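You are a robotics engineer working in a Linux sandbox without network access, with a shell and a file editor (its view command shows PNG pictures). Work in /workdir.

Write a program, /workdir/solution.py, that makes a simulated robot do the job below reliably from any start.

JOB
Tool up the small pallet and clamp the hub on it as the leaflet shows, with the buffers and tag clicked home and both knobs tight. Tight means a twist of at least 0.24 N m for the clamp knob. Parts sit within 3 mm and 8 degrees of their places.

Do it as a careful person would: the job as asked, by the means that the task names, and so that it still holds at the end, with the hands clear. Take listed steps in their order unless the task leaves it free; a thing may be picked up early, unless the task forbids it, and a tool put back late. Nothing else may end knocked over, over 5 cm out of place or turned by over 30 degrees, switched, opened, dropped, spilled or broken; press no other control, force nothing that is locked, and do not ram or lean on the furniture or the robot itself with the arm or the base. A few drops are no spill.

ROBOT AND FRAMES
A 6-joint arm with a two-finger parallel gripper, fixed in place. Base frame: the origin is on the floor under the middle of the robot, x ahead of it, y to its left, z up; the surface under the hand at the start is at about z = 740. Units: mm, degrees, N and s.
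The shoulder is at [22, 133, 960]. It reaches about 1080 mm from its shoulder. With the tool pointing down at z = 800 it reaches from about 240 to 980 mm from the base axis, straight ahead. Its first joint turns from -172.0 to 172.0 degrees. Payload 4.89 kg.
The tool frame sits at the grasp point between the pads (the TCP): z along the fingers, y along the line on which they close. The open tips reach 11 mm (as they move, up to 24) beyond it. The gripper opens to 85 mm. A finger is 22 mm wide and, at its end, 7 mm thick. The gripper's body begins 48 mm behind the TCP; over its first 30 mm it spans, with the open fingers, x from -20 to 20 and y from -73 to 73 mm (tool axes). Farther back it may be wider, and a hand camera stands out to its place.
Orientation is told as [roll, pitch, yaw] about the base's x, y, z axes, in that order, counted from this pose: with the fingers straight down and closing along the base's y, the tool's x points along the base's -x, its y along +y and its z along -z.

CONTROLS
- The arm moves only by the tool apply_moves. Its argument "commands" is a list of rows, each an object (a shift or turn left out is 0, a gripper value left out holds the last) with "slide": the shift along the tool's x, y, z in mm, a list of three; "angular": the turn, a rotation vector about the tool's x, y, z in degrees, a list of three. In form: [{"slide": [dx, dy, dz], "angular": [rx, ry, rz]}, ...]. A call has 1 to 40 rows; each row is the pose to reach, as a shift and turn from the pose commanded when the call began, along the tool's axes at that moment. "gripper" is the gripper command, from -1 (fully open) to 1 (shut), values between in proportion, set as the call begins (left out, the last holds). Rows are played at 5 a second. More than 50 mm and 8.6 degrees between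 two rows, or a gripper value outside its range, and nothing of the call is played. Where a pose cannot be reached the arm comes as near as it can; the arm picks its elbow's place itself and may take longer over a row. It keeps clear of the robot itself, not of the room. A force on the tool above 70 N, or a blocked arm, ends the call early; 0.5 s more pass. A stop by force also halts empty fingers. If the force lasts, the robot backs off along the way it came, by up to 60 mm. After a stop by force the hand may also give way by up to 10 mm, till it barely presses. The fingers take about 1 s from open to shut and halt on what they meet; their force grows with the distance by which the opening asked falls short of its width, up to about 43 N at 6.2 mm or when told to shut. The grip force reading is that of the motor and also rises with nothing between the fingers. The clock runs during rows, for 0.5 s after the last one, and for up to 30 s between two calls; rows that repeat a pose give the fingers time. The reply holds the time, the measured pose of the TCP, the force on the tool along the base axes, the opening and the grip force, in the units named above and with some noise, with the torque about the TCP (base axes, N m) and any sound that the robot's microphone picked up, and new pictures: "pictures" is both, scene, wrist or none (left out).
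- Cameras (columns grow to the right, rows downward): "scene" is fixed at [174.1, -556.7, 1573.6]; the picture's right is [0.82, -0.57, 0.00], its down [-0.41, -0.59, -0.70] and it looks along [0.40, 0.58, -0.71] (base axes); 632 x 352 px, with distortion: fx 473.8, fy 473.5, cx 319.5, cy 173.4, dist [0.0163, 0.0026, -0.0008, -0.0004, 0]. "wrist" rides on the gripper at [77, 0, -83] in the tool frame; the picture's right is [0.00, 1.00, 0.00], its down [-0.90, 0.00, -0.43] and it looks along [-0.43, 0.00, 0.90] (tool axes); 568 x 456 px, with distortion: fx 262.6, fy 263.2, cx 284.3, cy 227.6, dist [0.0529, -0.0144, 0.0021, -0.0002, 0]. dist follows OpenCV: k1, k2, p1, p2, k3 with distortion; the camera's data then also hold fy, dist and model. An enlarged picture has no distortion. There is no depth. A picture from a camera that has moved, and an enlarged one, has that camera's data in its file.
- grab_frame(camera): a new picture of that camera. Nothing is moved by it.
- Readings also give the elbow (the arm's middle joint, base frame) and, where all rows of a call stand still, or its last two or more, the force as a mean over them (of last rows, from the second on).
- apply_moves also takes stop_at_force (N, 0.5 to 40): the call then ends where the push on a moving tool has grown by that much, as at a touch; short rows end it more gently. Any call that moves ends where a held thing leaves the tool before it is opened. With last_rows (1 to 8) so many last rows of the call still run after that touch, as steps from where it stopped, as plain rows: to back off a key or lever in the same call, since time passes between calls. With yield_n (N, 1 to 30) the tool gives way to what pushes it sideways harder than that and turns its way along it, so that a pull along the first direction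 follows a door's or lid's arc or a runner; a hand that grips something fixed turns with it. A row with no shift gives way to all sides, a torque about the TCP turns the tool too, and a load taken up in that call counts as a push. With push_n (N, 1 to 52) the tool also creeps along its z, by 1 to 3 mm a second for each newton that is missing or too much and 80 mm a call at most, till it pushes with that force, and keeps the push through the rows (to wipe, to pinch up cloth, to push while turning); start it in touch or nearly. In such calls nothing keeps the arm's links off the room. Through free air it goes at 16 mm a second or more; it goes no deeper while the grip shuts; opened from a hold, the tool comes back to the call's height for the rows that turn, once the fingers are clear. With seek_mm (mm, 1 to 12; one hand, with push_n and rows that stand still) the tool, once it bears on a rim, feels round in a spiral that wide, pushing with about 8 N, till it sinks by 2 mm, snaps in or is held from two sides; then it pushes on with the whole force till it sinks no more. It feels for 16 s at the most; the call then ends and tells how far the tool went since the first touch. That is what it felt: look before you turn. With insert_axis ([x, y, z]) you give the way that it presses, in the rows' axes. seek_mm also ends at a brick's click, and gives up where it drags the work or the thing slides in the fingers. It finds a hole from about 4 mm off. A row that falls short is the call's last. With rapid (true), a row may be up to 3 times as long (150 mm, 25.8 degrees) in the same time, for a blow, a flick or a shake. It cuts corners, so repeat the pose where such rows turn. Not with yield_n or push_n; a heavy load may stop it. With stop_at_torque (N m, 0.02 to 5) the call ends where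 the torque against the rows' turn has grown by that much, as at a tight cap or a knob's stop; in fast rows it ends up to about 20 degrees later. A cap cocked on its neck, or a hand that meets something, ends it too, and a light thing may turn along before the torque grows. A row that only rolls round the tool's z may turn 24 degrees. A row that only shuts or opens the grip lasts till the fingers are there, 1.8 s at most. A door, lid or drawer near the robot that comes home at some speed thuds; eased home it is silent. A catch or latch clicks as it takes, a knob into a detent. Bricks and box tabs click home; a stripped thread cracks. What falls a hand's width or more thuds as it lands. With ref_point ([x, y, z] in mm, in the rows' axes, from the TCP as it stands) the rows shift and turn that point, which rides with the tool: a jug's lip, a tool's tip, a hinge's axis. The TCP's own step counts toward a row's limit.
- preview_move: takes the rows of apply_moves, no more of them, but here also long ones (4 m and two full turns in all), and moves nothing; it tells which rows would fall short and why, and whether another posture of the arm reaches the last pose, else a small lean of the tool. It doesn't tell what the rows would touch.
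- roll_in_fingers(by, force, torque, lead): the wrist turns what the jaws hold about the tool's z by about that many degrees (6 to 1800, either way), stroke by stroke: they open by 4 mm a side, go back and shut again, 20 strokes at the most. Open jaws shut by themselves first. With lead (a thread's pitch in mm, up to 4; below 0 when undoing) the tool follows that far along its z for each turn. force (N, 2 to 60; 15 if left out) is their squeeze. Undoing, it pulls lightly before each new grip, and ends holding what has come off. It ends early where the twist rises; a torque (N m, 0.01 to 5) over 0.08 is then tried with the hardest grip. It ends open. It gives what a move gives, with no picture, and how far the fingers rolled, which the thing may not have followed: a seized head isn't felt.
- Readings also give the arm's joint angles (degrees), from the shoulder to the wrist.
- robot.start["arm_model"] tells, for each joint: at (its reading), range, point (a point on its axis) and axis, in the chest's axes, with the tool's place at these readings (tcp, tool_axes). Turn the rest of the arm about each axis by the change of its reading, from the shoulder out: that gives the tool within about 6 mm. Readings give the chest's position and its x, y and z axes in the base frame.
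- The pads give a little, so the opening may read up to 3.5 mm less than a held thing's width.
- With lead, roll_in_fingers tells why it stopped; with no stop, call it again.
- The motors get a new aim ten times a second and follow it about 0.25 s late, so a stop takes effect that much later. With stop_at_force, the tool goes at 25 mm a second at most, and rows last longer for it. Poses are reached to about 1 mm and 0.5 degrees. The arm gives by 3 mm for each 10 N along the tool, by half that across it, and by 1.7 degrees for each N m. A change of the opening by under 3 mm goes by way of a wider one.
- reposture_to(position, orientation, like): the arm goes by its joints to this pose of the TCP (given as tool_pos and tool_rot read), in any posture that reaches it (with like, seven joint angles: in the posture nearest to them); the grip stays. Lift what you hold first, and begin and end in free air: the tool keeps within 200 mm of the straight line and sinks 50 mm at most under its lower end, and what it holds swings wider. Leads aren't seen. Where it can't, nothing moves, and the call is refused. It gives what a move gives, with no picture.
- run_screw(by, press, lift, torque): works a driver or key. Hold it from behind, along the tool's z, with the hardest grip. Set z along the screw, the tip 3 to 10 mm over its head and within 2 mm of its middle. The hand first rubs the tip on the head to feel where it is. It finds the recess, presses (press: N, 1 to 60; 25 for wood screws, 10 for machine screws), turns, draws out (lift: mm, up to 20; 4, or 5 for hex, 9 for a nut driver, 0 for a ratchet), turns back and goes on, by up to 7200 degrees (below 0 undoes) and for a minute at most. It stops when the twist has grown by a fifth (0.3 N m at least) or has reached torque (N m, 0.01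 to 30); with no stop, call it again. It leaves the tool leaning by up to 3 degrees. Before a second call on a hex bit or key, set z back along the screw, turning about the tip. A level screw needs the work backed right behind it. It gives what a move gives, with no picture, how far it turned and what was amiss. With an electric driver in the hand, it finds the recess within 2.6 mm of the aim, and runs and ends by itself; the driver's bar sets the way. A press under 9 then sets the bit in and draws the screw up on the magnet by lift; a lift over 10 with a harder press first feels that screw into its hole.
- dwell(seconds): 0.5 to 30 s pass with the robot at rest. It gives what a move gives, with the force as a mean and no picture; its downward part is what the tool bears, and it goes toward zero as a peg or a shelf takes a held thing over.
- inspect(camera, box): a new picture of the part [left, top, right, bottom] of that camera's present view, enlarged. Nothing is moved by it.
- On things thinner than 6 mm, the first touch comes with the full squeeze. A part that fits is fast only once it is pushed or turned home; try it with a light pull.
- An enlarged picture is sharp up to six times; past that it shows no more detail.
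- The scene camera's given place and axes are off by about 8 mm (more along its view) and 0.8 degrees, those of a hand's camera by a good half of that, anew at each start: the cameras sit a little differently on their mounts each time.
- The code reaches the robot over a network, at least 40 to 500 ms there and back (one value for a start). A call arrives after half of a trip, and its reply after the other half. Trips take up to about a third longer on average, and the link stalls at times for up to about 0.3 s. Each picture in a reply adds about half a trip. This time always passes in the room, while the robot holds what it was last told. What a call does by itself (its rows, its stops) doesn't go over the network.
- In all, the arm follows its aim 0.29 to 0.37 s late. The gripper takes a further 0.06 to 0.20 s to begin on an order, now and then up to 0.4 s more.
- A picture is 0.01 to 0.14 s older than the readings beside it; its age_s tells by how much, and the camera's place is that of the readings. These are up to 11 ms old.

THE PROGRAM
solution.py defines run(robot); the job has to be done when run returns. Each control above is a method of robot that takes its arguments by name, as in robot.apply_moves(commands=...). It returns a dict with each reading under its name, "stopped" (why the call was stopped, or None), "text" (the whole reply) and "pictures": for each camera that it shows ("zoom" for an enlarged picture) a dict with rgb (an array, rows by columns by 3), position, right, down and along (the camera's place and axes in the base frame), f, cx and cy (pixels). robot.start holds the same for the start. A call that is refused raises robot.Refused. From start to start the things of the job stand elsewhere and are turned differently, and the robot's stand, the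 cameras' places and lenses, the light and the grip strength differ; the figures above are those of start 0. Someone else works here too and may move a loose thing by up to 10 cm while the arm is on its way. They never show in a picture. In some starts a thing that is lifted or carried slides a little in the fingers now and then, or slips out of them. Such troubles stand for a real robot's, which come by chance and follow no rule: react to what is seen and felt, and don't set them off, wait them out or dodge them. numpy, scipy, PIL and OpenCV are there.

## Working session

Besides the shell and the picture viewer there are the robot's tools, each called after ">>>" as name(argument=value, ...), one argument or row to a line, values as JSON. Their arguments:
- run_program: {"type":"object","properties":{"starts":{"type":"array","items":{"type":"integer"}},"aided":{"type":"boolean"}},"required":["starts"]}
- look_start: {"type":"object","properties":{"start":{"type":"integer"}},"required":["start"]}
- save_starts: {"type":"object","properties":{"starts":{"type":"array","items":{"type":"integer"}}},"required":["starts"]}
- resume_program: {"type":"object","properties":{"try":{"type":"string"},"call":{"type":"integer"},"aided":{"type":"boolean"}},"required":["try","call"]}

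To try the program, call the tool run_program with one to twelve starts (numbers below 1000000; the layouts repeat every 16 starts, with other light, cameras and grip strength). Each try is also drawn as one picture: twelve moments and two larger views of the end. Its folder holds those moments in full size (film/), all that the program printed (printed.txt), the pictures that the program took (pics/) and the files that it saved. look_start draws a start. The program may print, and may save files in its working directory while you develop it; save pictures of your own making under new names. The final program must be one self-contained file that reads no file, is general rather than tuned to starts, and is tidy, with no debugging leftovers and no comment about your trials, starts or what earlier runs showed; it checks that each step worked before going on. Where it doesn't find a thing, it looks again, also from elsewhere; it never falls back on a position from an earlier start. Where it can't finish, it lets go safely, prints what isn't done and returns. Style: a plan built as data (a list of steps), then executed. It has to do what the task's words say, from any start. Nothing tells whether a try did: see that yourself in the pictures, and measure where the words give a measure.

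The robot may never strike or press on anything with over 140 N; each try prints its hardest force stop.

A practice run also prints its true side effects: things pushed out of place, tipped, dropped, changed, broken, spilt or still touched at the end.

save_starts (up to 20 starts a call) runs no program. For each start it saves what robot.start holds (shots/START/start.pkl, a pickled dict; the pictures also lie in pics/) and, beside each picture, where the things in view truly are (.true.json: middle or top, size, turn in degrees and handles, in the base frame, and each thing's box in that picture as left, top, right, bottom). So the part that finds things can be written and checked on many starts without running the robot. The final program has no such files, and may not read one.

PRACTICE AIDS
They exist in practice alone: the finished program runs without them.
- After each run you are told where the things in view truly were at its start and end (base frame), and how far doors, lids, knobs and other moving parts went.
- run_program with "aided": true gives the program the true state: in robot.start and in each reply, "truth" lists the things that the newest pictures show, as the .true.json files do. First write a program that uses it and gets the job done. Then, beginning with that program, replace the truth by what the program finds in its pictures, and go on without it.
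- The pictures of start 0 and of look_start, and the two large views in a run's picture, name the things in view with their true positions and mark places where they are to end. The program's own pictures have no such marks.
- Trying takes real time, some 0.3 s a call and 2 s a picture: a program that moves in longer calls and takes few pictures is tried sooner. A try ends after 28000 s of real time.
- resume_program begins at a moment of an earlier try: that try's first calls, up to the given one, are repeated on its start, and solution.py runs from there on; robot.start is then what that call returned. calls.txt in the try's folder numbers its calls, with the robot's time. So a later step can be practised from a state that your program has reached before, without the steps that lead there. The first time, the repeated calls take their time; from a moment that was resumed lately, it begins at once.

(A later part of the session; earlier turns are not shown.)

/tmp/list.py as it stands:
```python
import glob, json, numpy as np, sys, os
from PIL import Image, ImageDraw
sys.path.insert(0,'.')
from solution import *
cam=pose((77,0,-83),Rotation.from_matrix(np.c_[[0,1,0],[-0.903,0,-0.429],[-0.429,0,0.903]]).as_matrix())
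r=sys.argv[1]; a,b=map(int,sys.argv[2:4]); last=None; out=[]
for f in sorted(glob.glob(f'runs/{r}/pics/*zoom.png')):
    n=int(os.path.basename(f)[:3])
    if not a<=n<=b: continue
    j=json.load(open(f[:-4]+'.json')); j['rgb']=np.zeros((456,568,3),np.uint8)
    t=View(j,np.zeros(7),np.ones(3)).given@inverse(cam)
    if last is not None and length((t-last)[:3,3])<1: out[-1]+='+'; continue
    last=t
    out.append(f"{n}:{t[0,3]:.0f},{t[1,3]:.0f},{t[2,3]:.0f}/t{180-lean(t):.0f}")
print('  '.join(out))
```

```bash
cd /workdir && python3 /tmp/list.py 070_start720000 235 360; echo; python3 /tmp/list.py 067_start400204 235 380; cat /tmp/fin.py /tmp/clicks.py
```

```text
240:637,52,876/t1  243:710,221,865/t0  246:650,212,830/t0  254:707,192,862/t0  257:559,261,1032/t0+  260:613,114,1032/t0+  263:699,230,1033/t0+  268:595,358,864/t0  271:541,337,829/t0  274:543,338,777/t0  277:764,36,881/t0  279:696,49,825/t0+  290:674,52,866/t0  293:782,451,865/t0  297:725,433,830/t0  300:725,431,779/t0  303:652,148,881/t0  305:639,79,825/t0+  314:637,61,865/t0  317:549,238,875/t23  320:590,225,815/t23  323:571,233,769/t23  326:502,284,789/t66  334:553,287,864/t0  337:497,265,827/t0  340:496,265,776/t0  343:652,-52,883/t0  345:640,18,821/t0+  354:636,38,865/t0  357:768,-380,872/t1  360:740,-329,838/t0

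241:690,199,877/t0  244:542,493,864/t0  247:491,463,829/t0  250:493,463,777/t0  254:816,214,883/t0  256:748,202,825/t0+  264:728,199,865/t1  268:897,297,864/t0  271:838,287,829/t0  279:884,325,864/t0  282:743,338,1031/t0+  285:801,187,1032/t0+  288:848,336,1030/t0+  293:777,616,891/t13  296:791,624,824/t13  299:800,630,776/t13  302:489,464,802/t13  310:541,501,862/t0  313:491,466,827/t0  317:490,466,778/t0  320:705,302,885/t0  323:693,235,824/t0+  331:690,214,865/t0  334:831,358,874/t23  337:836,314,816/t23  341:834,336,770/t23  344:512,467,790/t67  351:542,502,863/t0  355:495,469,826/t0  359:495,467,777/t0  362:694,102,881/t0  364:692,171,823/t0+
import glob, json, numpy as np, sys, os
from PIL import Image, ImageDraw
sys.path.insert(0,'.')
from solution import *
P={560000:(659,54,-91),560017:(664,149,-87),560034:(478,185,171),560051:(576,497,-45),560068:(559,253,-80),560085:(709,300,-90),560102:(655,208,-3),560119:(639,304,-12),560136:(661,148,91),560153:(668,355,-2),560170:(659,201,-90),560187:(658,349,-90),560204:(708,201,-90),560221:(687,230,-97),560238:(609,137,-124),560255:(666,269,-92)}
runs=sorted(glob.glob('runs/037*')+glob.glob('runs/038*')+glob.glob('runs/039*'))
cam=pose((77,0,-83),Rotation.from_matrix(np.c_[[0,1,0],[-0.903,0,-0.429],[-0.429,0,0.903]]).as_matrix())
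W,H=380,305
m1=Image.new('RGB',(W*4,H*4)); m2=Image.new('RGB',(W*4,H*4)); 
w,h=190,152
m3=Image.new('RGB',(w*8,h*8))
for i,r in enumerate(runs):
    x,y,a=P[int(r[-6:])]; T=pose((x,y,740),turn(z=a))
    fs=sorted(glob.glob(r+'/pics/*zoom.png'))
    out=[]; cur=[]; si=0; ex=[]; got=None
    pts=carry(T,[(*h_,DECK+14) for h_ in PAD_HOLES])
    for f in fs[32:]:
        j=json.load(open(f[:-4]+'.json')); j['rgb']=np.zeros((456,568,3),np.uint8)
        v=View(j,np.zeros(7),np.ones(3)); tool=v.given@inverse(cam)
        cur.append((int(os.path.basename(f)[:3]),round(180-lean(tool))))
        if si<17:
            st=PLAN[si]; mid=carry(T@st.place,st.part.shape.middle)
            loc=carry(inverse(tool),mid)
            if min(length(loc-[-20,0,105]),length(loc-[-30,0,150]))<10:
                if len(cur)!=7: out.append(f"{st.part.name}: {len(cur)} pics {cur[0][0]}-{cur[-1][0]} tilted "+' '.join(f"{n}/t{t}" for n,t in cur if t>16))
                cur=[]; si+=1; ex.append(f)
        if 10<=si<=12 and got is None and v.frames(pts,25).all(): got=f
    print(r[-6:],len(fs),si,len(cur),' | '.join(out))
    def put(m,f,x,y,W,H):
        im=Image.open(f).convert('RGB'); im.thumbnail((W,H)); ImageDraw.Draw(im).text((4,4),r[-6:],fill=(255,0,255)); m.paste(im,(x,y))
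    if got: put(m1,got,i%4*W,i//4*H,W,H)
    for k,s in enumerate((8,9,13,14)):
        pass
    idx=[k for k,s in enumerate(PLAN[:17]) if s.part in (HEEL_POST,KNOB)]
    for k,s in enumerate(idx):
        if s<len(ex): put(m3,ex[s],((i%2)*4+k)*w,i//2*h,w,h)
m1.save('pics/m.png'); m3.save('pics/m3.png')
print([ (k,s.part.name) for k,s in enumerate(PLAN)])
# lists, for each fitted part, the calls between the last in-hand picture and the examining picture
import glob, json, numpy as np, sys, os, pickle
sys.path.insert(0,'/workdir')
exec(open('/tmp/final_d.py').read())
M={**pickle.load(open('/tmp/mounts0.pkl','rb')),**pickle.load(open('/tmp/mounts1.pkl','rb'))}
PAL={int(r.split('start')[1])%16:p for r,(m,p) in sorted(M.items())}
cam=pose((77,0,-83),Rotation.from_matrix(np.c_[[0,1,0],[-0.903,0,-0.429],[-0.429,0,0.903]]).as_matrix())
YAW=dict(zip(range(16),(-90,-87,171,-45,-80,-90,-3,-12,91,-2,-90,-90,-90,-97,-124,-92)))
for r in sorted(glob.glob('/workdir/runs/0*')):
    if os.path.basename(r)[:3] not in sys.argv[1:]: continue
    n=int(r.split('start')[1])%16; T=pose(PAL[n][:3,3],turn(z=YAW[n]))
    calls=[l.split() for l in open(r+'/calls.txt') if l[0].isdigit()]
    ins=[i for i,c in enumerate(calls) if c[3]=='inspect']
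    fs=sorted(glob.glob(r+'/pics/*zoom.png'),key=lambda f:int(os.path.basename(f).split('_')[0])); si=0; out=[]; prev=None
    for k,f in enumerate(fs):
        j=json.load(open(f[:-4]+'.json')); j['rgb']=np.zeros((456,568,3),np.uint8)
        tool=View(j,np.zeros(7),np.ones(3)).given@inverse(cam)
        if k>34 and si<17:
            st=PLAN[si]; loc=carry(inverse(tool),carry(T@st.place,st.part.shape.middle))
            if min(length(loc-[-20,0,105]),length(loc-[-30,0,150]))<10 and ins[k]-ins[k-1]>6:
                a,b=ins[k-1],ins[k]; d=np.diff([float(c[1]) for c in calls[a:b]]).round(1)
                tl=round(180-lean(prev))
                if si<5 and len(d)>7 or tl>3: out.append(f'{si} t{tl} #{calls[a+1][0]} {d[1:-4].tolist()}')
                si+=1
        prev=tool
    print(os.path.basename(r),si,' | '.join(out))
```

```bash
cd /workdir && cmp solution.py /tmp/final_g.py && echo same; wc -l solution.py; ls
```

```text
same
1896 solution.py
brief.sh
build.sh
dev
log.sh
pics
resume.sh
runs
seg.sh
shots
solution.py
src
start0
```

>>> run_program(
  starts=[720085,720102,720119,720136,720153,720170],
)

```text
start 720085: the program ran to its end; ended at 1362 s after 545 calls; force stops 0; side effects: none; picture: runs/071_start720085/film.png
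truly, at the start (base frame, mm): small pallet middle [710.0, 300.0, 773.0], turned -90.0 degrees; rest pad middle [479.0, 332.0, 752.0], turned 178.0 degrees; rest pad middle [554.0, 280.0, 752.0], turned -71.0 degrees; rest pad middle [651.0, 475.0, 752.0], turned -130.0 degrees; centre pin middle [803.0, 487.0, 763.0], turned 77.0 degrees; index pin middle [489.0, 297.0, 758.0], turned -21.0 degrees; heel post middle [506.0, 80.0, 762.0], turned -146.0 degrees; strap clamp middle [448.0, 532.0, 746.0], turned -72.0 degrees; heel post middle [930.0, 63.0, 762.0], turned -61.0 degrees; strap clamp middle [500.0, 166.0, 746.0], turned -41.0 degrees; flanged hub middle [835.0, 705.0, 756.0], turned -83.0 degrees; corner buffer middle [720.0, -161.0, 753.0], turned -152.0 degrees; corner buffer middle [559.0, 347.0, 753.0], turned 4.0 degrees; corner buffer middle [516.0, -32.0, 753.0], turned -177.0 degrees; corner buffer middle [833.0, 244.0, 753.0], turned -61.0 degrees; data tag middle [765.0, 131.0, 750.0], turned -142.0 degrees
truly, at the end (base frame, mm): small pallet middle [712.0, 304.0, 773.0], turned -90.0 degrees; rest pad middle [694.0, 274.0, 758.0], turned 130.0 degrees; centre pin middle [712.0, 305.0, 769.0], turned 66.0 degrees; index pin middle [677.0, 305.0, 764.0], turned -81.0 degrees; heel post middle [713.0, 401.0, 768.0], turned -56.0 degrees; strap clamp middle [713.0, 376.0, 789.0], turned 90.0 degrees; heel post middle [712.0, 209.0, 768.0], turned -71.0 degrees; strap clamp middle [712.0, 233.0, 789.0], turned -89.0 degrees; flanged hub middle [713.0, 305.0, 787.0], turned 91.0 degrees; corner buffer middle [780.0, 410.0, 760.0], turned -112.0 degrees; corner buffer middle [644.0, 411.0, 760.0], turned 75.0 degrees; corner buffer middle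 [644.0, 199.0, 760.0], turned 83.0 degrees; corner buffer middle [780.0, 198.0, 760.0], turned -131.0 degrees; data tag middle [646.0, 361.0, 759.0], turned -123.0 degrees; clamp knob middle [712.0, 240.0, 808.0], turned 97.0 degrees; clamp knob middle [712.0, 368.0, 808.0], turned 159.0 degrees
The clamp knob at (-64, 0) took a twist of 0.46 N m.
The clamp knob at (64, 0) took a twist of 0.41 N m.
The pallet is tooled up, and the hub is clamped.

start 720102: the program ran to its end; ended at 1321 s after 560 calls; force stops 0; side effects: none; picture: runs/071_start720102/film.png
truly, at the start (base frame, mm): small pallet middle [656.0, 210.0, 773.0], turned -3.0 degrees; rest pad middle [502.0, 339.0, 752.0], turned -139.0 degrees; rest pad middle [832.0, 310.0, 752.0], turned 0.0 degrees; rest pad middle [746.0, 384.0, 752.0], turned 175.0 degrees; centre pin middle [919.0, 448.0, 763.0], turned -27.0 degrees; index pin middle [601.0, 381.0, 758.0], turned -166.0 degrees; heel post middle [520.0, -59.0, 762.0], turned 13.0 degrees; strap clamp middle [833.0, 627.0, 746.0], turned -152.0 degrees; heel post middle [745.0, -206.0, 762.0], turned -95.0 degrees; strap clamp middle [487.0, 49.0, 746.0], turned 44.0 degrees; flanged hub middle [825.0, 495.0, 756.0], turned -99.0 degrees; corner buffer middle [829.0, -17.0, 753.0], turned 32.0 degrees; corner buffer middle [645.0, -200.0, 753.0], turned 88.0 degrees; corner buffer middle [826.0, 158.0, 753.0], turned -156.0 degrees; corner buffer middle [563.0, -39.0, 753.0], turned -119.0 degrees; data tag middle [604.0, 36.0, 750.0], turned -142.0 degrees
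truly, at the end (base frame, mm): small pallet middle [655.0, 209.0, 773.0], turned -3.0 degrees; rest pad middle [658.0, 245.0, 758.0], turned -111.0 degrees; centre pin middle [655.0, 209.0, 769.0], turned -123.0 degrees; index pin middle [653.0, 175.0, 764.0], turned 171.0 degrees; heel post middle [560.0, 214.0, 768.0], turned -159.0 degrees; strap clamp middle [584.0, 213.0, 789.0], turned 177.0 degrees; heel post middle [752.0, 204.0, 768.0], turned -58.0 degrees; strap clamp middle [726.0, 206.0, 789.0], turned -4.0 degrees; flanged hub middle [655.0, 209.0, 787.0], turned -93.0 degrees; corner buffer middle [553.0, 283.0, 760.0], turned 149.0 degrees; corner buffer middle [757.0, 136.0, 760.0], turned 135.0 degrees; corner buffer middle [765.0, 271.0, 760.0], turned -129.0 degrees; corner buffer middle [546.0, 147.0, 760.0], turned -177.0 degrees; data tag middle [596.0, 147.0, 759.0], turned 115.0 degrees; clamp knob middle [719.0, 206.0, 808.0], turned -90.0 degrees; clamp knob middle [591.0, 213.0, 808.0], turned -61.0 degrees
Setback: the corner buffer was not where it had been seen.
The clamp knob at (-64, 0) took a twist of 0.54 N m.
The clamp knob at (64, 0) took a twist of 0.43 N m.
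The pallet is tooled up, and the hub is clamped.

start 720119: the program ran to its end; ended at 1397 s after 559 calls; force stops 0; side effects: none; picture: runs/071_start720119/film.png
truly, at the start (base frame, mm): small pallet middle [640.0, 303.0, 773.0], turned -12.0 degrees; rest pad middle [825.0, 451.0, 752.0], turned -147.0 degrees; rest pad middle [821.0, 509.0, 752.0], turned 6.0 degrees; rest pad middle [780.0, 737.0, 752.0], turned 114.0 degrees; centre pin middle [517.0, 454.0, 763.0], turned -4.0 degrees; index pin middle [617.0, 632.0, 758.0], turned -86.0 degrees; heel post middle [537.0, -106.0, 762.0], turned -41.0 degrees; strap clamp middle [592.0, 484.0, 746.0], turned -15.0 degrees; heel post middle [722.0, 158.0, 762.0], turned 30.0 degrees; strap clamp middle [593.0, 105.0, 746.0], turned 152.0 degrees; flanged hub middle [830.0, 610.0, 756.0], turned -90.0 degrees; corner buffer middle [791.0, 146.0, 753.0], turned -98.0 degrees; corner buffer middle [868.0, -33.0, 753.0], turned 134.0 degrees; corner buffer middle [826.0, 205.0, 753.0], turned -78.0 degrees; corner buffer middle [578.0, -84.0, 753.0], turned -177.0 degrees; data tag middle [792.0, -142.0, 750.0], turned 118.0 degrees
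truly, at the end (base frame, mm): small pallet middle [639.0, 304.0, 773.0], turned -12.0 degrees; rest pad middle [647.0, 340.0, 758.0], turned 13.0 degrees; centre pin middle [640.0, 305.0, 769.0], turned 13.0 degrees; index pin middle [632.0, 270.0, 764.0], turned -109.0 degrees; heel post middle [545.0, 325.0, 768.0], turned 146.0 degrees; strap clamp middle [709.0, 290.0, 789.0], turned -12.0 degrees; heel post middle [733.0, 284.0, 768.0], turned 27.0 degrees; strap clamp middle [570.0, 320.0, 789.0], turned 168.0 degrees; flanged hub middle [640.0, 305.0, 787.0], turned 78.0 degrees; corner buffer middle [757.0, 348.0, 760.0], turned -81.0 degrees; corner buffer middle [729.0, 215.0, 760.0], turned 112.0 degrees; corner buffer middle [550.0, 393.0, 760.0], turned 0.0 degrees; corner buffer middle [521.0, 260.0, 760.0], turned 37.0 degrees; data tag middle [571.0, 252.0, 759.0], turned 16.0 degrees; clamp knob middle [702.0, 291.0, 808.0], turned 143.0 degrees; clamp knob middle [577.0, 318.0, 808.0], turned 146.0 degrees
Setback: the rest pad was not where it had been seen.
The clamp knob at (-64, 0) took a twist of 0.49 N m.
The clamp knob at (64, 0) took a twist of 0.41 N m.
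The pallet is tooled up, and the hub is clamped.

start 720136: the program ran to its end; ended at 1235 s after 489 calls; force stops 0; side effects: none; picture: runs/071_start720136/film.png
truly, at the start (base frame, mm): small pallet middle [661.0, 147.0, 773.0], turned 91.0 degrees; rest pad middle [571.0, 457.0, 752.0], turned 110.0 degrees; rest pad middle [802.0, 274.0, 752.0], turned -154.0 degrees; rest pad middle [741.0, 358.0, 752.0], turned 48.0 degrees; centre pin middle [749.0, 548.0, 763.0], turned -104.0 degrees; index pin middle [543.0, 298.0, 758.0], turned 87.0 degrees; heel post middle [842.0, -95.0, 762.0], turned -43.0 degrees; strap clamp middle [484.0, 242.0, 746.0], turned -6.0 degrees; heel post middle [490.0, -40.0, 762.0], turned 138.0 degrees; strap clamp middle [608.0, -19.0, 746.0], turned 1.0 degrees; flanged hub middle [789.0, 433.0, 756.0], turned -90.0 degrees; corner buffer middle [658.0, -275.0, 753.0], turned 111.0 degrees; corner buffer middle [529.0, 58.0, 753.0], turned -178.0 degrees; corner buffer middle [503.0, -85.0, 753.0], turned -4.0 degrees; corner buffer middle [728.0, -316.0, 753.0], turned 43.0 degrees; data tag middle [785.0, 38.0, 750.0], turned 43.0 degrees
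truly, at the end (base frame, mm): small pallet middle [660.0, 147.0, 773.0], turned 91.0 degrees; rest pad middle [624.0, 146.0, 758.0], turned 28.0 degrees; centre pin middle [660.0, 146.0, 769.0], turned -132.0 degrees; index pin middle [695.0, 147.0, 764.0], turned 68.0 degrees; heel post middle [658.0, 242.0, 768.0], turned 40.0 degrees; strap clamp middle [658.0, 217.0, 789.0], turned 92.0 degrees; heel post middle [662.0, 50.0, 768.0], turned 79.0 degrees; strap clamp middle [662.0, 76.0, 789.0], turned -88.0 degrees; flanged hub middle [660.0, 146.0, 787.0], turned -90.0 degrees; corner buffer middle [594.0, 39.0, 760.0], turned 52.0 degrees; corner buffer middle [726.0, 254.0, 760.0], turned -157.0 degrees; corner buffer middle [730.0, 42.0, 760.0], turned 7.0 degrees; corner buffer middle [590.0, 251.0, 760.0], turned 174.0 degrees; data tag middle [727.0, 92.0, 759.0], turned 34.0 degrees; clamp knob middle [661.0, 83.0, 808.0], turned 167.0 degrees; clamp knob middle [658.0, 211.0, 808.0], turned -6.0 degrees
The clamp knob at (-64, 0) took a twist of 0.42 N m.
The clamp knob at (64, 0) took a twist of 0.41 N m.
The pallet is tooled up, and the hub is clamped.

start 720153: the program ran to its end; ended at 1588 s after 584 calls; force stops 0; side effects: none; picture: runs/071_start720153/film.png
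truly, at the start (base frame, mm): small pallet middle [670.0, 355.0, 773.0], turned -2.0 degrees; rest pad middle [616.0, 712.0, 752.0], turned 51.0 degrees; rest pad middle [617.0, 519.0, 752.0], turned 22.0 degrees; rest pad middle [839.0, 495.0, 752.0], turned -159.0 degrees; centre pin middle [817.0, 714.0, 763.0], turned -64.0 degrees; index pin middle [758.0, 482.0, 758.0], turned 161.0 degrees; heel post middle [802.0, 150.0, 762.0], turned -56.0 degrees; strap clamp middle [809.0, 638.0, 746.0], turned 168.0 degrees; heel post middle [700.0, 214.0, 762.0], turned 9.0 degrees; strap clamp middle [623.0, 205.0, 746.0], turned -13.0 degrees; flanged hub middle [646.0, 807.0, 756.0], turned -106.0 degrees; corner buffer middle [507.0, 123.0, 753.0], turned -57.0 degrees; corner buffer middle [787.0, -30.0, 753.0], turned -105.0 degrees; corner buffer middle [488.0, 258.0, 753.0], turned 175.0 degrees; corner buffer middle [657.0, -48.0, 753.0], turned 96.0 degrees; data tag middle [743.0, 217.0, 750.0], turned -142.0 degrees
truly, at the end (base frame, mm): small pallet middle [669.0, 356.0, 773.0], turned -2.0 degrees; rest pad middle [637.0, 339.0, 758.0], turned 59.0 degrees; rest pad middle [670.0, 392.0, 758.0], turned 37.0 degrees; centre pin middle [669.0, 356.0, 769.0], turned 122.0 degrees; index pin middle [668.0, 321.0, 764.0], turned 49.0 degrees; heel post middle [573.0, 360.0, 768.0], turned 112.0 degrees; strap clamp middle [597.0, 359.0, 789.0], turned 178.0 degrees; heel post middle [765.0, 353.0, 768.0], turned 7.0 degrees; strap clamp middle [740.0, 354.0, 789.0], turned -2.0 degrees; flanged hub middle [669.0, 356.0, 787.0], turned -2.0 degrees; corner buffer middle [772.0, 284.0, 760.0], turned -89.0 degrees; corner buffer middle [777.0, 420.0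, 760.0], turned -17.0 degrees; corner buffer middle [566.0, 428.0, 760.0], turned -107.0 degrees; corner buffer middle [560.0, 292.0, 760.0], turned 44.0 degrees; data tag middle [610.0, 292.0, 759.0], turned 96.0 degrees; clamp knob middle [605.0, 358.0, 808.0], turned 30.0 degrees
Setback: a move ended early (stopped in row 8: the held thing left the tool; the commanded pose is now the measured one).
Setback: the clamp knob was not where it had been seen.
The clamp knob at (-64, 0) took a twist of 0.52 N m.
The clamp knob at (64, 0) took a twist of 0.41 N m.
The pallet is tooled up, and the hub is clamped.

start 720170: the program ran to its end; ended at 1240 s after 520 calls; force stops 0; side effects: none; picture: runs/071_start720170/film.png
truly, at the start (base frame, mm): small pallet middle [660.0, 200.0, 773.0], turned -90.0 degrees; rest pad middle [780.0, 354.0, 752.0], turned -83.0 degrees; rest pad middle [498.0, 659.0, 752.0], turned 106.0 degrees; rest pad middle [573.0, 449.0, 752.0], turned 144.0 degrees; centre pin middle [595.0, 363.0, 763.0], turned -15.0 degrees; index pin middle [573.0, 561.0, 758.0], turned 110.0 degrees; heel post middle [658.0, -211.0, 762.0], turned -60.0 degrees; strap clamp middle [487.0, 301.0, 746.0], turned -104.0 degrees; heel post middle [742.0, -210.0, 762.0], turned -156.0 degrees; strap clamp middle [637.0, 26.0, 746.0], turned -9.0 degrees; flanged hub middle [786.0, 506.0, 756.0], turned -86.0 degrees; corner buffer middle [788.0, -186.0, 753.0], turned -93.0 degrees; corner buffer middle [758.0, 19.0, 753.0], turned 108.0 degrees; corner buffer middle [562.0, -78.0, 753.0], turned -147.0 degrees; corner buffer middle [521.0, 106.0, 753.0], turned -117.0 degrees; data tag middle [468.0, 30.0, 750.0], turned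 -133.0 degrees
truly, at the end (base frame, mm): small pallet middle [659.0, 201.0, 773.0], turned -90.0 degrees; rest pad middle [640.0, 170.0, 758.0], turned 54.0 degrees; centre pin middle [659.0, 201.0, 769.0], turned -25.0 degrees; index pin middle [624.0, 201.0, 764.0], turned 110.0 degrees; heel post middle [659.0, 297.0, 768.0], turned 48.0 degrees; strap clamp middle [658.0, 130.0, 789.0], turned -91.0 degrees; heel post middle [658.0, 105.0, 768.0], turned 154.0 degrees; strap clamp middle [659.0, 272.0, 789.0], turned 91.0 degrees; flanged hub middle [659.0, 201.0, 787.0], turned -90.0 degrees; corner buffer middle [726.0, 94.0, 760.0], turned -93.0 degrees; corner buffer middle [727.0, 306.0, 760.0], turned 128.0 degrees; corner buffer middle [590.0, 95.0, 760.0], turned 124.0 degrees; corner buffer middle [591.0, 307.0, 760.0], turned -18.0 degrees; data tag middle [593.0, 257.0, 759.0], turned 37.0 degrees; clamp knob middle [658.0, 137.0, 808.0], turned 95.0 degrees; clamp knob middle [659.0, 265.0, 808.0], turned 12.0 degrees
Setback: the fingers did not close on the strap clamp.
Setback: the strap clamp was not where it had been seen.
The clamp knob at (-64, 0) took a twist of 0.53 N m.
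The clamp knob at (64, 0) took a twist of 0.41 N m.
The pallet is tooled up, and the hub is clamped.
```

```bash
cd /workdir; python3 /tmp/clicks.py 070 071; cat /tmp/fin.py; ls runs | tail -14; ls runs/070_start720000
```

```text
070_start400255 17 
070_start720000 17 1 t0 #91 [2.1, 5.5, 2.7]
070_start720017 17 1 t1 #93 [2.5, 5.8, 2.5] | 6 t9 #207 [2.5, 5.8, 3.2]
070_start720034 17 2 t0 #113 [2.1, 5.5, 2.4]
070_start720051 17 0 t1 #69 [2.3, 5.5, 2.5, 1.9] | 3 t8 #138 [3.5]
070_start720068 17 0 t0 #70 [1.9, 5.5, 2.6]
071_start720085 17 0 t0 #69 [2.5, 5.6, 2.3] | 1 t1 #93 [2.1, 5.5, 2.7] | 4 t0 #161 [2.4, 5.6, 2.0] | 11 t12 #321 [3.6]
071_start720102 17 
071_start720119 17 
071_start720136 17 
071_start720153 17 
071_start720170 17 4 t0 #158 [1.8, 5.5, 1.5, 5.5, 2.3]
import glob, json, numpy as np, sys, os
from PIL import Image, ImageDraw
sys.path.insert(0,'.')
from solution import *
P={560000:(659,54,-91),560017:(664,149,-87),560034:(478,185,171),560051:(576,497,-45),560068:(559,253,-80),560085:(709,300,-90),560102:(655,208,-3),560119:(639,304,-12),560136:(661,148,91),560153:(668,355,-2),560170:(659,201,-90),560187:(658,349,-90),560204:(708,201,-90),560221:(687,230,-97),560238:(609,137,-124),560255:(666,269,-92)}
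runs=sorted(glob.glob('runs/037*')+glob.glob('runs/038*')+glob.glob('runs/039*'))
cam=pose((77,0,-83),Rotation.from_matrix(np.c_[[0,1,0],[-0.903,0,-0.429],[-0.429,0,0.903]]).as_matrix())
W,H=380,305
m1=Image.new('RGB',(W*4,H*4)); m2=Image.new('RGB',(W*4,H*4)); 
w,h=190,152
m3=Image.new('RGB',(w*8,h*8))
for i,r in enumerate(runs):
    x,y,a=P[int(r[-6:])]; T=pose((x,y,740),turn(z=a))
    fs=sorted(glob.glob(r+'/pics/*zoom.png'))
    out=[]; cur=[]; si=0; ex=[]; got=None
    pts=carry(T,[(*h_,DECK+14) for h_ in PAD_HOLES])
    for f in fs[32:]:
        j=json.load(open(f[:-4]+'.json')); j['rgb']=np.zeros((456,568,3),np.uint8)
        v=View(j,np.zeros(7),np.ones(3)); tool=v.given@inverse(cam)
        cur.append((int(os.path.basename(f)[:3]),round(180-lean(tool))))
        if si<17:
            st=PLAN[si]; mid=carry(T@st.place,st.part.shape.middle)
            loc=carry(inverse(tool),mid)
            if min(length(loc-[-20,0,105]),length(loc-[-30,0,150]))<10:
                if len(cur)!=7: out.append(f"{st.part.name}: {len(cur)} pics {cur[0][0]}-{cur[-1][0]} tilted "+' '.join(f"{n}/t{t}" for n,t in cur if t>16))
                cur=[]; si+=1; ex.append(f)
        if 10<=si<=12 and got is None and v.frames(pts,25).all(): got=f
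    print(r[-6:],len(fs),si,len(cur),' | '.join(out))
    def put(m,f,x,y,W,H):
        im=Image.open(f).convert('RGB'); im.thumbnail((W,H)); ImageDraw.Draw(im).text((4,4),r[-6:],fill=(255,0,255)); m.paste(im,(x,y))
    if got: put(m1,got,i%4*W,i//4*H,W,H)
    for k,s in enumerate((8,9,13,14)):
        pass
    idx=[k for k,s in enumerate(PLAN[:17]) if s.part in (HEEL_POST,KNOB)]
    for k,s in enumerate(idx):
        if s<len(ex): put(m3,ex[s],((i%2)*4+k)*w,i//2*h,w,h)
m1.save('pics/m.png'); m3.save('pics/m3.png')
print([ (k,s.part.name) for k,s in enumerate(PLAN)])
068_start400221
069_start400221
070_start400255
070_start720000
070_start720017
070_start720034
070_start720051
070_start720068
071_start720085
071_start720102
071_start720119
071_start720136
071_start720153
071_start720170
calls.txt
film
film.png
pics
printed.txt
solution.py
```

>>> run_program(
  starts=[720187,720204,720221,720238,720255],
)

```text
start 720187: the program ran to its end; ended at 1288 s after 505 calls; force stops 0; side effects: none; picture: runs/072_start720187/film.png
truly, at the start (base frame, mm): small pallet middle [660.0, 350.0, 773.0], turned -90.0 degrees; rest pad middle [658.0, 745.0, 752.0], turned 161.0 degrees; rest pad middle [533.0, 728.0, 752.0], turned -55.0 degrees; rest pad middle [722.0, 520.0, 752.0], turned 169.0 degrees; centre pin middle [502.0, 378.0, 763.0], turned 145.0 degrees; index pin middle [533.0, 584.0, 758.0], turned 100.0 degrees; heel post middle [435.0, 182.0, 762.0], turned 21.0 degrees; strap clamp middle [488.0, 448.0, 746.0], turned 82.0 degrees; heel post middle [712.0, 162.0, 762.0], turned 176.0 degrees; strap clamp middle [570.0, -78.0, 746.0], turned -45.0 degrees; flanged hub middle [782.0, 687.0, 756.0], turned 106.0 degrees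; corner buffer middle [513.0, 152.0, 753.0], turned 83.0 degrees; corner buffer middle [480.0, 265.0, 753.0], turned 160.0 degrees; corner buffer middle [525.0, 92.0, 753.0], turned -107.0 degrees; corner buffer middle [783.0, 203.0, 753.0], turned -119.0 degrees; data tag middle [427.0, 224.0, 750.0], turned 15.0 degrees
truly, at the end (base frame, mm): small pallet middle [660.0, 350.0, 773.0], turned -90.0 degrees; rest pad middle [641.0, 320.0, 758.0], turned -176.0 degrees; centre pin middle [660.0, 351.0, 769.0], turned 135.0 degrees; index pin middle [625.0, 351.0, 764.0], turned 80.0 degrees; heel post middle [660.0, 447.0, 768.0], turned 91.0 degrees; strap clamp middle [659.0, 280.0, 789.0], turned -89.0 degrees; heel post middle [660.0, 255.0, 768.0], turned 86.0 degrees; strap clamp middle [660.0, 422.0, 789.0], turned 90.0 degrees; flanged hub middle [660.0, 351.0, 787.0], turned 180.0 degrees; corner buffer middle [592.0, 244.0, 760.0], turned -27.0 degrees; corner buffer middle [728.0, 244.0, 760.0], turned 140.0 degrees; corner buffer middle [592.0, 456.0, 760.0], turned -8.0 degrees; corner buffer middle [728.0, 456.0, 760.0], turned -109.0 degrees; data tag middle [594.0, 406.0, 759.0], turned -25.0 degrees; clamp knob middle [660.0, 414.0, 808.0], turned -19.0 degrees; clamp knob middle [660.0, 286.0, 808.0], turned -94.0 degrees
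The clamp knob at (-64, 0) took a twist of 0.41 N m.
The clamp knob at (64, 0) took a twist of 0.38 N m.
The pallet is tooled up, and the hub is clamped.

start 720204: the program ran to its end; ended at 1365 s after 543 calls; force stops 0; side effects: none; picture: runs/072_start720204/film.png
truly, at the start (base frame, mm): small pallet middle [710.0, 200.0, 773.0], turned -90.0 degrees; rest pad middle [490.0, 461.0, 752.0], turned 176.0 degrees; rest pad middle [836.0, 285.0, 752.0], turned 33.0 degrees; rest pad middle [802.0, 630.0, 752.0], turned -120.0 degrees; centre pin middle [555.0, 546.0, 763.0], turned -171.0 degrees; index pin middle [585.0, 298.0, 758.0], turned 58.0 degrees; heel post middle [553.0, 50.0, 762.0], turned -178.0 degrees; strap clamp middle [589.0, 422.0, 746.0], turned -104.0 degrees; heel post middle [574.0, -8.0, 762.0], turned -40.0 degrees; strap clamp middle [517.0, 185.0, 746.0], turned 92.0 degrees; flanged hub middle [827.0, 516.0, 756.0], turned -92.0 degrees; corner buffer middle [582.0, 164.0, 753.0], turned 59.0 degrees; corner buffer middle [843.0, -216.0, 753.0], turned -29.0 degrees; corner buffer middle [578.0, -203.0, 753.0], turned 171.0 degrees; corner buffer middle [752.0, -212.0, 753.0], turned -35.0 degrees; data tag middle [885.0, -48.0, 750.0], turned -4.0 degrees
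truly, at the end (base frame, mm): small pallet middle [710.0, 200.0, 773.0], turned -90.0 degrees; rest pad middle [691.0, 169.0, 758.0], turned 128.0 degrees; centre pin middle [710.0, 200.0, 769.0], turned 159.0 degrees; index pin middle [675.0, 200.0, 764.0], turned 48.0 degrees; heel post middle [710.0, 296.0, 768.0], turned -87.0 degrees; strap clamp middle [711.0, 271.0, 789.0], turned 90.0 degrees; heel post middle [710.0, 105.0, 768.0], turned -100.0 degrees; strap clamp middle [710.0, 130.0, 789.0], turned -88.0 degrees; flanged hub middle [709.0, 200.0, 787.0], turned -90.0 degrees; corner buffer middle [778.0, 306.0, 760.0], turned 19.0 degrees; corner buffer middle [778.0, 94.0, 760.0], turned -29.0 degrees; corner buffer middle [642.0, 306.0, 760.0], turned -49.0 degrees; corner buffer middle [642.0, 94.0, 760.0], turned -125.0 degrees; data tag middle [644.0, 256.0, 759.0], turned 26.0 degrees; clamp knob middle [710.0, 264.0, 808.0], turned -82.0 degrees; clamp knob middle [710.0, 136.0, 808.0], turned 58.0 degrees
Setback: the corner buffer was not where it had been seen.
The clamp knob at (-64, 0) took a twist of 0.50 N m.
The clamp knob at (64, 0) took a twist of 0.39 N m.
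The pallet is tooled up, and the hub is clamped.

start 720221: the program ran to its end; ended at 1347 s after 532 calls; force stops 0; side effects: none; picture: runs/072_start720221/film.png
truly, at the start (base frame, mm): small pallet middle [686.0, 229.0, 773.0], turned -97.0 degrees; rest pad middle [801.0, 693.0, 752.0], turned -66.0 degrees; rest pad middle [642.0, 394.0, 752.0], turned -159.0 degrees; rest pad middle [547.0, 317.0, 752.0], turned -90.0 degrees; centre pin middle [456.0, 671.0, 763.0], turned 149.0 degrees; index pin middle [720.0, 413.0, 758.0], turned -130.0 degrees; heel post middle [503.0, 251.0, 762.0], turned 44.0 degrees; strap clamp middle [466.0, 367.0, 746.0], turned 60.0 degrees; heel post middle [638.0, -166.0, 762.0], turned -8.0 degrees; strap clamp middle [417.0, 99.0, 746.0], turned 74.0 degrees; flanged hub middle [780.0, 560.0, 756.0], turned -90.0 degrees; corner buffer middle [831.0, -7.0, 753.0], turned 5.0 degrees; corner buffer middle [541.0, 242.0, 753.0], turned -1.0 degrees; corner buffer middle [685.0, -178.0, 753.0], turned -156.0 degrees; corner buffer middle [544.0, -137.0, 753.0], turned 8.0 degrees; data tag middle [497.0, 162.0, 750.0], turned -32.0 degrees
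truly, at the end (base frame, mm): small pallet middle [684.0, 228.0, 773.0], turned -97.0 degrees; rest pad middle [662.0, 199.0, 758.0], turned 94.0 degrees; centre pin middle [683.0, 228.0, 769.0], turned 113.0 degrees; index pin middle [649.0, 232.0, 764.0], turned -137.0 degrees; heel post middle [695.0, 324.0, 768.0], turned 107.0 degrees; strap clamp middle [692.0, 299.0, 789.0], turned 83.0 degrees; heel post middle [672.0, 133.0, 768.0], turned -174.0 degrees; strap clamp middle [675.0, 158.0, 789.0], turned -97.0 degrees; flanged hub middle [684.0, 228.0, 787.0], turned -98.0 degrees; corner buffer middle [629.0, 342.0, 760.0], turned 93.0 degrees; corner buffer middle [603.0, 131.0, 760.0], turned -118.0 degrees; corner buffer middle [738.0, 115.0, 760.0], turned 157.0 degrees; corner buffer middle [764.0, 325.0, 760.0], turned 91.0 degrees; data tag middle [625.0, 292.0, 759.0], turned 121.0 degrees; clamp knob middle [692.0, 292.0, 808.0], turned -171.0 degrees; clamp knob middle [676.0, 165.0, 808.0], turned 54.0 degrees
Setback: a move ended early (stopped in row 9: the held thing left the tool; the commanded pose is now the measured one).
The clamp knob at (-64, 0) took a twist of 0.43 N m.
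The clamp knob at (64, 0) took a twist of 0.44 N m.
The pallet is tooled up, and the hub is clamped.

start 720238: the program ran to its end; ended at 1302 s after 503 calls; force stops 0; side effects: none; picture: runs/072_start720238/film.png
truly, at the start (base frame, mm): small pallet middle [610.0, 137.0, 773.0], turned -124.0 degrees; rest pad middle [441.0, 267.0, 752.0], turned 81.0 degrees; rest pad middle [780.0, 389.0, 752.0], turned -159.0 degrees; rest pad middle [462.0, 352.0, 752.0], turned -39.0 degrees; centre pin middle [541.0, 435.0, 763.0], turned 112.0 degrees; index pin middle [495.0, 398.0, 758.0], turned 172.0 degrees; heel post middle [777.0, -51.0, 762.0], turned 71.0 degrees; strap clamp middle [598.0, 329.0, 746.0], turned -165.0 degrees; heel post middle [751.0, -305.0, 762.0], turned -39.0 degrees; strap clamp middle [491.0, -51.0, 746.0], turned 179.0 degrees; flanged hub middle [767.0, 551.0, 756.0], turned -93.0 degrees; corner buffer middle [813.0, -125.0, 753.0], turned -80.0 degrees; corner buffer middle [629.0, -295.0, 753.0], turned -74.0 degrees; corner buffer middle [783.0, 65.0, 753.0], turned -125.0 degrees; corner buffer middle [663.0, -56.0, 761.0], turned 90.0 degrees; data tag middle [730.0, -262.0, 750.0], turned -11.0 degrees
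truly, at the end (base frame, mm): small pallet middle [608.0, 139.0, 773.0], turned -124.0 degrees; rest pad middle [576.0, 123.0, 758.0], turned 57.0 degrees; centre pin middle [609.0, 139.0, 769.0], turned 60.0 degrees; index pin middle [580.0, 158.0, 764.0], turned 137.0 degrees; strap clamp middle [569.0, 80.0, 789.0], turned -125.0 degrees; heel post middle [554.0, 59.0, 768.0], turned -124.0 degrees; strap clamp middle [648.0, 198.0, 789.0], turned 57.0 degrees; flanged hub middle [609.0, 139.0, 787.0], turned -124.0 degrees; corner buffer middle [493.0, 89.0, 760.0], turned 167.0 degrees; corner buffer middle [605.0, 13.0, 760.0], turned -78.0 degrees; corner buffer middle [724.0, 188.0, 760.0], turned -90.0 degrees; corner buffer middle [611.0, 265.0, 760.0], turned 165.0 degrees; data tag middle [585.0, 222.0, 759.0], turned 145.0 degrees; clamp knob middle [573.0, 86.0, 808.0], turned -152.0 degrees; clamp knob middle [644.0, 192.0, 808.0], turned 67.0 degrees; buffer board middle [638.0, -106.0, 749.0], turned -90.0 degrees
Setback: the flanged hub did not go into its place.
The clamp knob at (-64, 0) took a twist of 0.48 N m.
The clamp knob at (64, 0) took a twist of 0.42 N m.
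The pallet is tooled up, and the hub is clamped.

start 720255: the program ran to its end; ended at 1741 s after 702 calls; force stops 0; side effects: none; picture: runs/072_start720255/film.png
truly, at the start (base frame, mm): small pallet middle [665.0, 269.0, 773.0], turned -92.0 degrees; rest pad middle [695.0, 721.0, 752.0], turned -35.0 degrees; rest pad middle [841.0, 547.0, 752.0], turned 55.0 degrees; rest pad middle [594.0, 758.0, 752.0], turned 152.0 degrees; centre pin middle [727.0, 543.0, 763.0], turned -25.0 degrees; index pin middle [745.0, 728.0, 758.0], turned -102.0 degrees; heel post middle [575.0, -65.0, 762.0], turned 14.0 degrees; strap clamp middle [765.0, 474.0, 746.0], turned 116.0 degrees; heel post middle [478.0, 21.0, 762.0], turned 95.0 degrees; strap clamp middle [530.0, 149.0, 746.0], turned -97.0 degrees; flanged hub middle [419.0, 481.0, 756.0], turned 117.0 degrees; corner buffer middle [819.0, -151.0, 753.0], turned 165.0 degrees; corner buffer middle [794.0, -95.0, 753.0], turned 70.0 degrees; corner buffer middle [841.0, -57.0, 753.0], turned 104.0 degrees; corner buffer middle [415.0, 94.0, 753.0], turned -46.0 degrees; data tag middle [818.0, 26.0, 750.0], turned -64.0 degrees
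truly, at the end (base frame, mm): small pallet middle [664.0, 270.0, 773.0], turned -92.0 degrees; rest pad middle [645.0, 239.0, 758.0], turned -134.0 degrees; centre pin middle [665.0, 270.0, 769.0], turned -36.0 degrees; index pin middle [629.0, 271.0, 764.0], turned 17.0 degrees; heel post middle [667.0, 366.0, 768.0], turned 103.0 degrees; strap clamp middle [662.0, 199.0, 789.0], turned -92.0 degrees; heel post middle [661.0, 174.0, 768.0], turned 34.0 degrees; strap clamp middle [666.0, 341.0, 789.0], turned 89.0 degrees; flanged hub middle [665.0, 270.0, 787.0], turned 88.0 degrees; corner buffer middle [735.0, 374.0, 760.0], turned -157.0 degrees; corner buffer middle [729.0, 162.0, 760.0], turned 78.0 degrees; corner buffer middle [599.0, 378.0, 760.0], turned -136.0 degrees; corner buffer middle [593.0, 166.0, 760.0], turned -138.0 degrees; data tag middle [600.0, 328.0, 759.0], turned 105.0 degrees; clamp knob middle [666.0, 334.0, 808.0], turned 44.0 degrees; clamp knob middle [662.0, 206.0, 808.0], turned 1.0 degrees
Setback: a move ended early (stopped in row 10: the held thing left the tool; the commanded pose is now the measured one).
Setback: the rest pad was not where it had been seen.
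Setback: a move ended early (stopped in row 10: the held thing left the tool; the commanded pose is now the measured one).
Setback: a move ended early (stopped in row 20: the held thing left the tool; the commanded pose is now the measured one).
Setback: the rest pad slipped out of the fingers.
Setback: a move ended early (stopped in row 10: the held thing left the tool; the commanded pose is now the measured one).
The clamp knob at (-64, 0) took a twist of 0.45 N m.
The clamp knob at (64, 0) took a twist of 0.42 N m.
The pallet is tooled up, and the hub is clamped.
```

```bash
cd /workdir; python3 /tmp/clicks.py 072
python3 - <<'E'
import re
s=open('/tmp/fin.py').read()
P="P={720000:(659,54,-91),720017:(664,149,-87),720034:(478,185,171),720051:(576,497,-45),720068:(559,253,-80),720085:(711,303,-90),720102:(655,209,-3),720119:(639,304,-12),720136:(660,147,91),720153:(669,356,-2),720170:(659,201,-90),720187:(660,350,-90),720204:(710,200,-90),720221:(684,228,-97),720238:(609,138,-124),720255:(664,270,-92)}"
s=re.sub(r"^P=\{.*$",P,s,flags=re.M)
s=re.sub(r"^runs=.*$","runs=sorted(glob.glob('runs/07[012]_start720*'))",s,flags=re.M)
open('/tmp/fin.py','w').write(s)
E
python3 /tmp/fin.py; cat /tmp/clicks.py
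```

```text
072_start720187 17 0 t0 #69 [2.5, 5.7, 2.5] | 7 t8 #226 [4.0]
072_start720204 17 
072_start720221 17 4 t0 #158 [2.4, 5.6, 2.0]
072_start720238 17 4 t1 #158 [1.8, 5.6, 1.7, 5.6, 2.2]
072_start720255 17 
720000 170 17 6 rest pad: 16 pics 243-290 tilted  | rest pad: 11 pics 317-354 tilted 317/t23 320/t23 323/t23 326/t66
720017 166 17 6 rest pad: 16 pics 278-321 tilted 
720034 165 17 6 data tag: 15 pics 170-208 tilted 
720051 161 17 6 strap clamp: 11 pics 416-455 tilted 416/t32 419/t27 422/t27 425/t27
720068 168 17 6 rest pad: 18 pics 245-291 tilted 
720085 165 17 6 flanged hub: 11 pics 369-408 tilted 369/t37 372/t37 376/t37 380/t37 | clamp knob: 11 pics 508-560 tilted 
720102 181 17 6 corner buffer: 23 pics 67-147 tilted 86/t23 90/t23 93/t23 97/t67 106/t23 109/t23 113/t23 116/t67 | centre pin: 11 pics 273-311 tilted 273/t32 276/t32 279/t32 282/t32 | strap clamp: 11 pics 460-496 tilted 460/t18 463/t18 466/t18 469/t18
720119 181 17 6 rest pad: 19 pics 271-328 tilted 291/t32 294/t32 297/t32 301/t32 | rest pad: 15 pics 331-387 tilted 349/t23 353/t23 356/t23 360/t67 | flanged hub: 11 pics 439-476 tilted 439/t17 442/t17 445/t17 448/t17
720136 157 17 6 
720153 191 17 6 index pin: 21 pics 199-263 tilted 225/t24 228/t24 231/t23 235/t66 | centre pin: 11 pics 266-303 tilted 266/t32 269/t32 272/t32 276/t32 | flanged hub: 11 pics 427-464 tilted 427/t22 430/t22 433/t22 436/t22 | strap clamp: 11 pics 467-509 tilted 467/t27 470/t27 473/t27 476/t27 | clamp knob: 15 pics 566-607 tilted 
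720170 170 17 6 strap clamp: 20 pics 389-451 tilted 
720187 161 17 6 flanged hub: 11 pics 365-403 tilted 365/t22 369/t22 372/t22 375/t22
720204 173 17 6 corner buffer: 15 pics 69-110 tilted  | corner buffer: 11 pics 163-203 tilted 163/t23 166/t23 170/t23 173/t66 | rest pad: 11 pics 326-366 tilted 
720221 174 17 6 rest pad: 11 pics 268-306 tilted 268/t27 271/t27 274/t27 278/t27 | heel post: 20 pics 356-416 tilted 379/t23 382/t23 385/t23 388/t66
720238 160 17 6 flanged hub: 10 pics 367-407 tilted 
720255 233 17 6 index pin: 11 pics 195-233 tilted 195/t22 198/t22 201/t22 205/t22 | rest pad: 63 pics 286-469 tilted 309/t27 312/t27 326/t23 329/t23 332/t23 368/t23 372/t23 375/t23 391/t23 394/t23 397/t23 413/t23 416/t23 419/t23 422/t67 429/t23 432/t23 437/t23 440/t67 | rest pad: 14 pics 472-525 tilted 472/t20 475/t20 488/t23 491/t23 494/t23 497/t67 | strap clamp: 16 pics 596-641 tilted 
[(0, 'corner buffer'), (1, 'corner buffer'), (2, 'corner buffer'), (3, 'corner buffer'), (4, 'data tag'), (5, 'index pin'), (6, 'centre pin'), (7, 'rest pad'), (8, 'rest pad'), (9, 'rest pad'), (10, 'heel post'), (11, 'heel post'), (12, 'flanged hub'), (13, 'strap clamp'), (14, 'strap clamp'), (15, 'clamp knob'), (16, 'clamp knob'), (17, 'clamp knob'), (18, 'clamp knob')]
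# lists, for each fitted part, the calls between the last in-hand picture and the examining picture
import glob, json, numpy as np, sys, os, pickle
sys.path.insert(0,'/workdir')
exec(open('/tmp/final_d.py').read())
M={**pickle.load(open('/tmp/mounts0.pkl','rb')),**pickle.load(open('/tmp/mounts1.pkl','rb'))}
PAL={int(r.split('start')[1])%16:p for r,(m,p) in sorted(M.items())}
cam=pose((77,0,-83),Rotation.from_matrix(np.c_[[0,1,0],[-0.903,0,-0.429],[-0.429,0,0.903]]).as_matrix())
YAW=dict(zip(range(16),(-90,-87,171,-45,-80,-90,-3,-12,91,-2,-90,-90,-90,-97,-124,-92)))
for r in sorted(glob.glob('/workdir/runs/0*')):
    if os.path.basename(r)[:3] not in sys.argv[1:]: continue
    n=int(r.split('start')[1])%16; T=pose(PAL[n][:3,3],turn(z=YAW[n]))
    calls=[l.split() for l in open(r+'/calls.txt') if l[0].isdigit()]
    ins=[i for i,c in enumerate(calls) if c[3]=='inspect']
    fs=sorted(glob.glob(r+'/pics/*zoom.png'),key=lambda f:int(os.path.basename(f).split('_')[0])); si=0; out=[]; prev=None
    for k,f in enumerate(fs):
        j=json.load(open(f[:-4]+'.json')); j['rgb']=np.zeros((456,568,3),np.uint8)
        tool=View(j,np.zeros(7),np.ones(3)).given@inverse(cam)
        if k>34 and si<17:
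            st=PLAN[si]; loc=carry(inverse(tool),carry(T@st.place,st.part.shape.middle))
            if min(length(loc-[-20,0,105]),length(loc-[-30,0,150]))<10 and ins[k]-ins[k-1]>6:
                a,b=ins[k-1],ins[k]; d=np.diff([float(c[1]) for c in calls[a:b]]).round(1)
                tl=round(180-lean(prev))
                if si<5 and len(d)>7 or tl>3: out.append(f'{si} t{tl} #{calls[a+1][0]} {d[1:-4].tolist()}')
                si+=1
        prev=tool
    print(os.path.basename(r),si,' | '.join(out))
```

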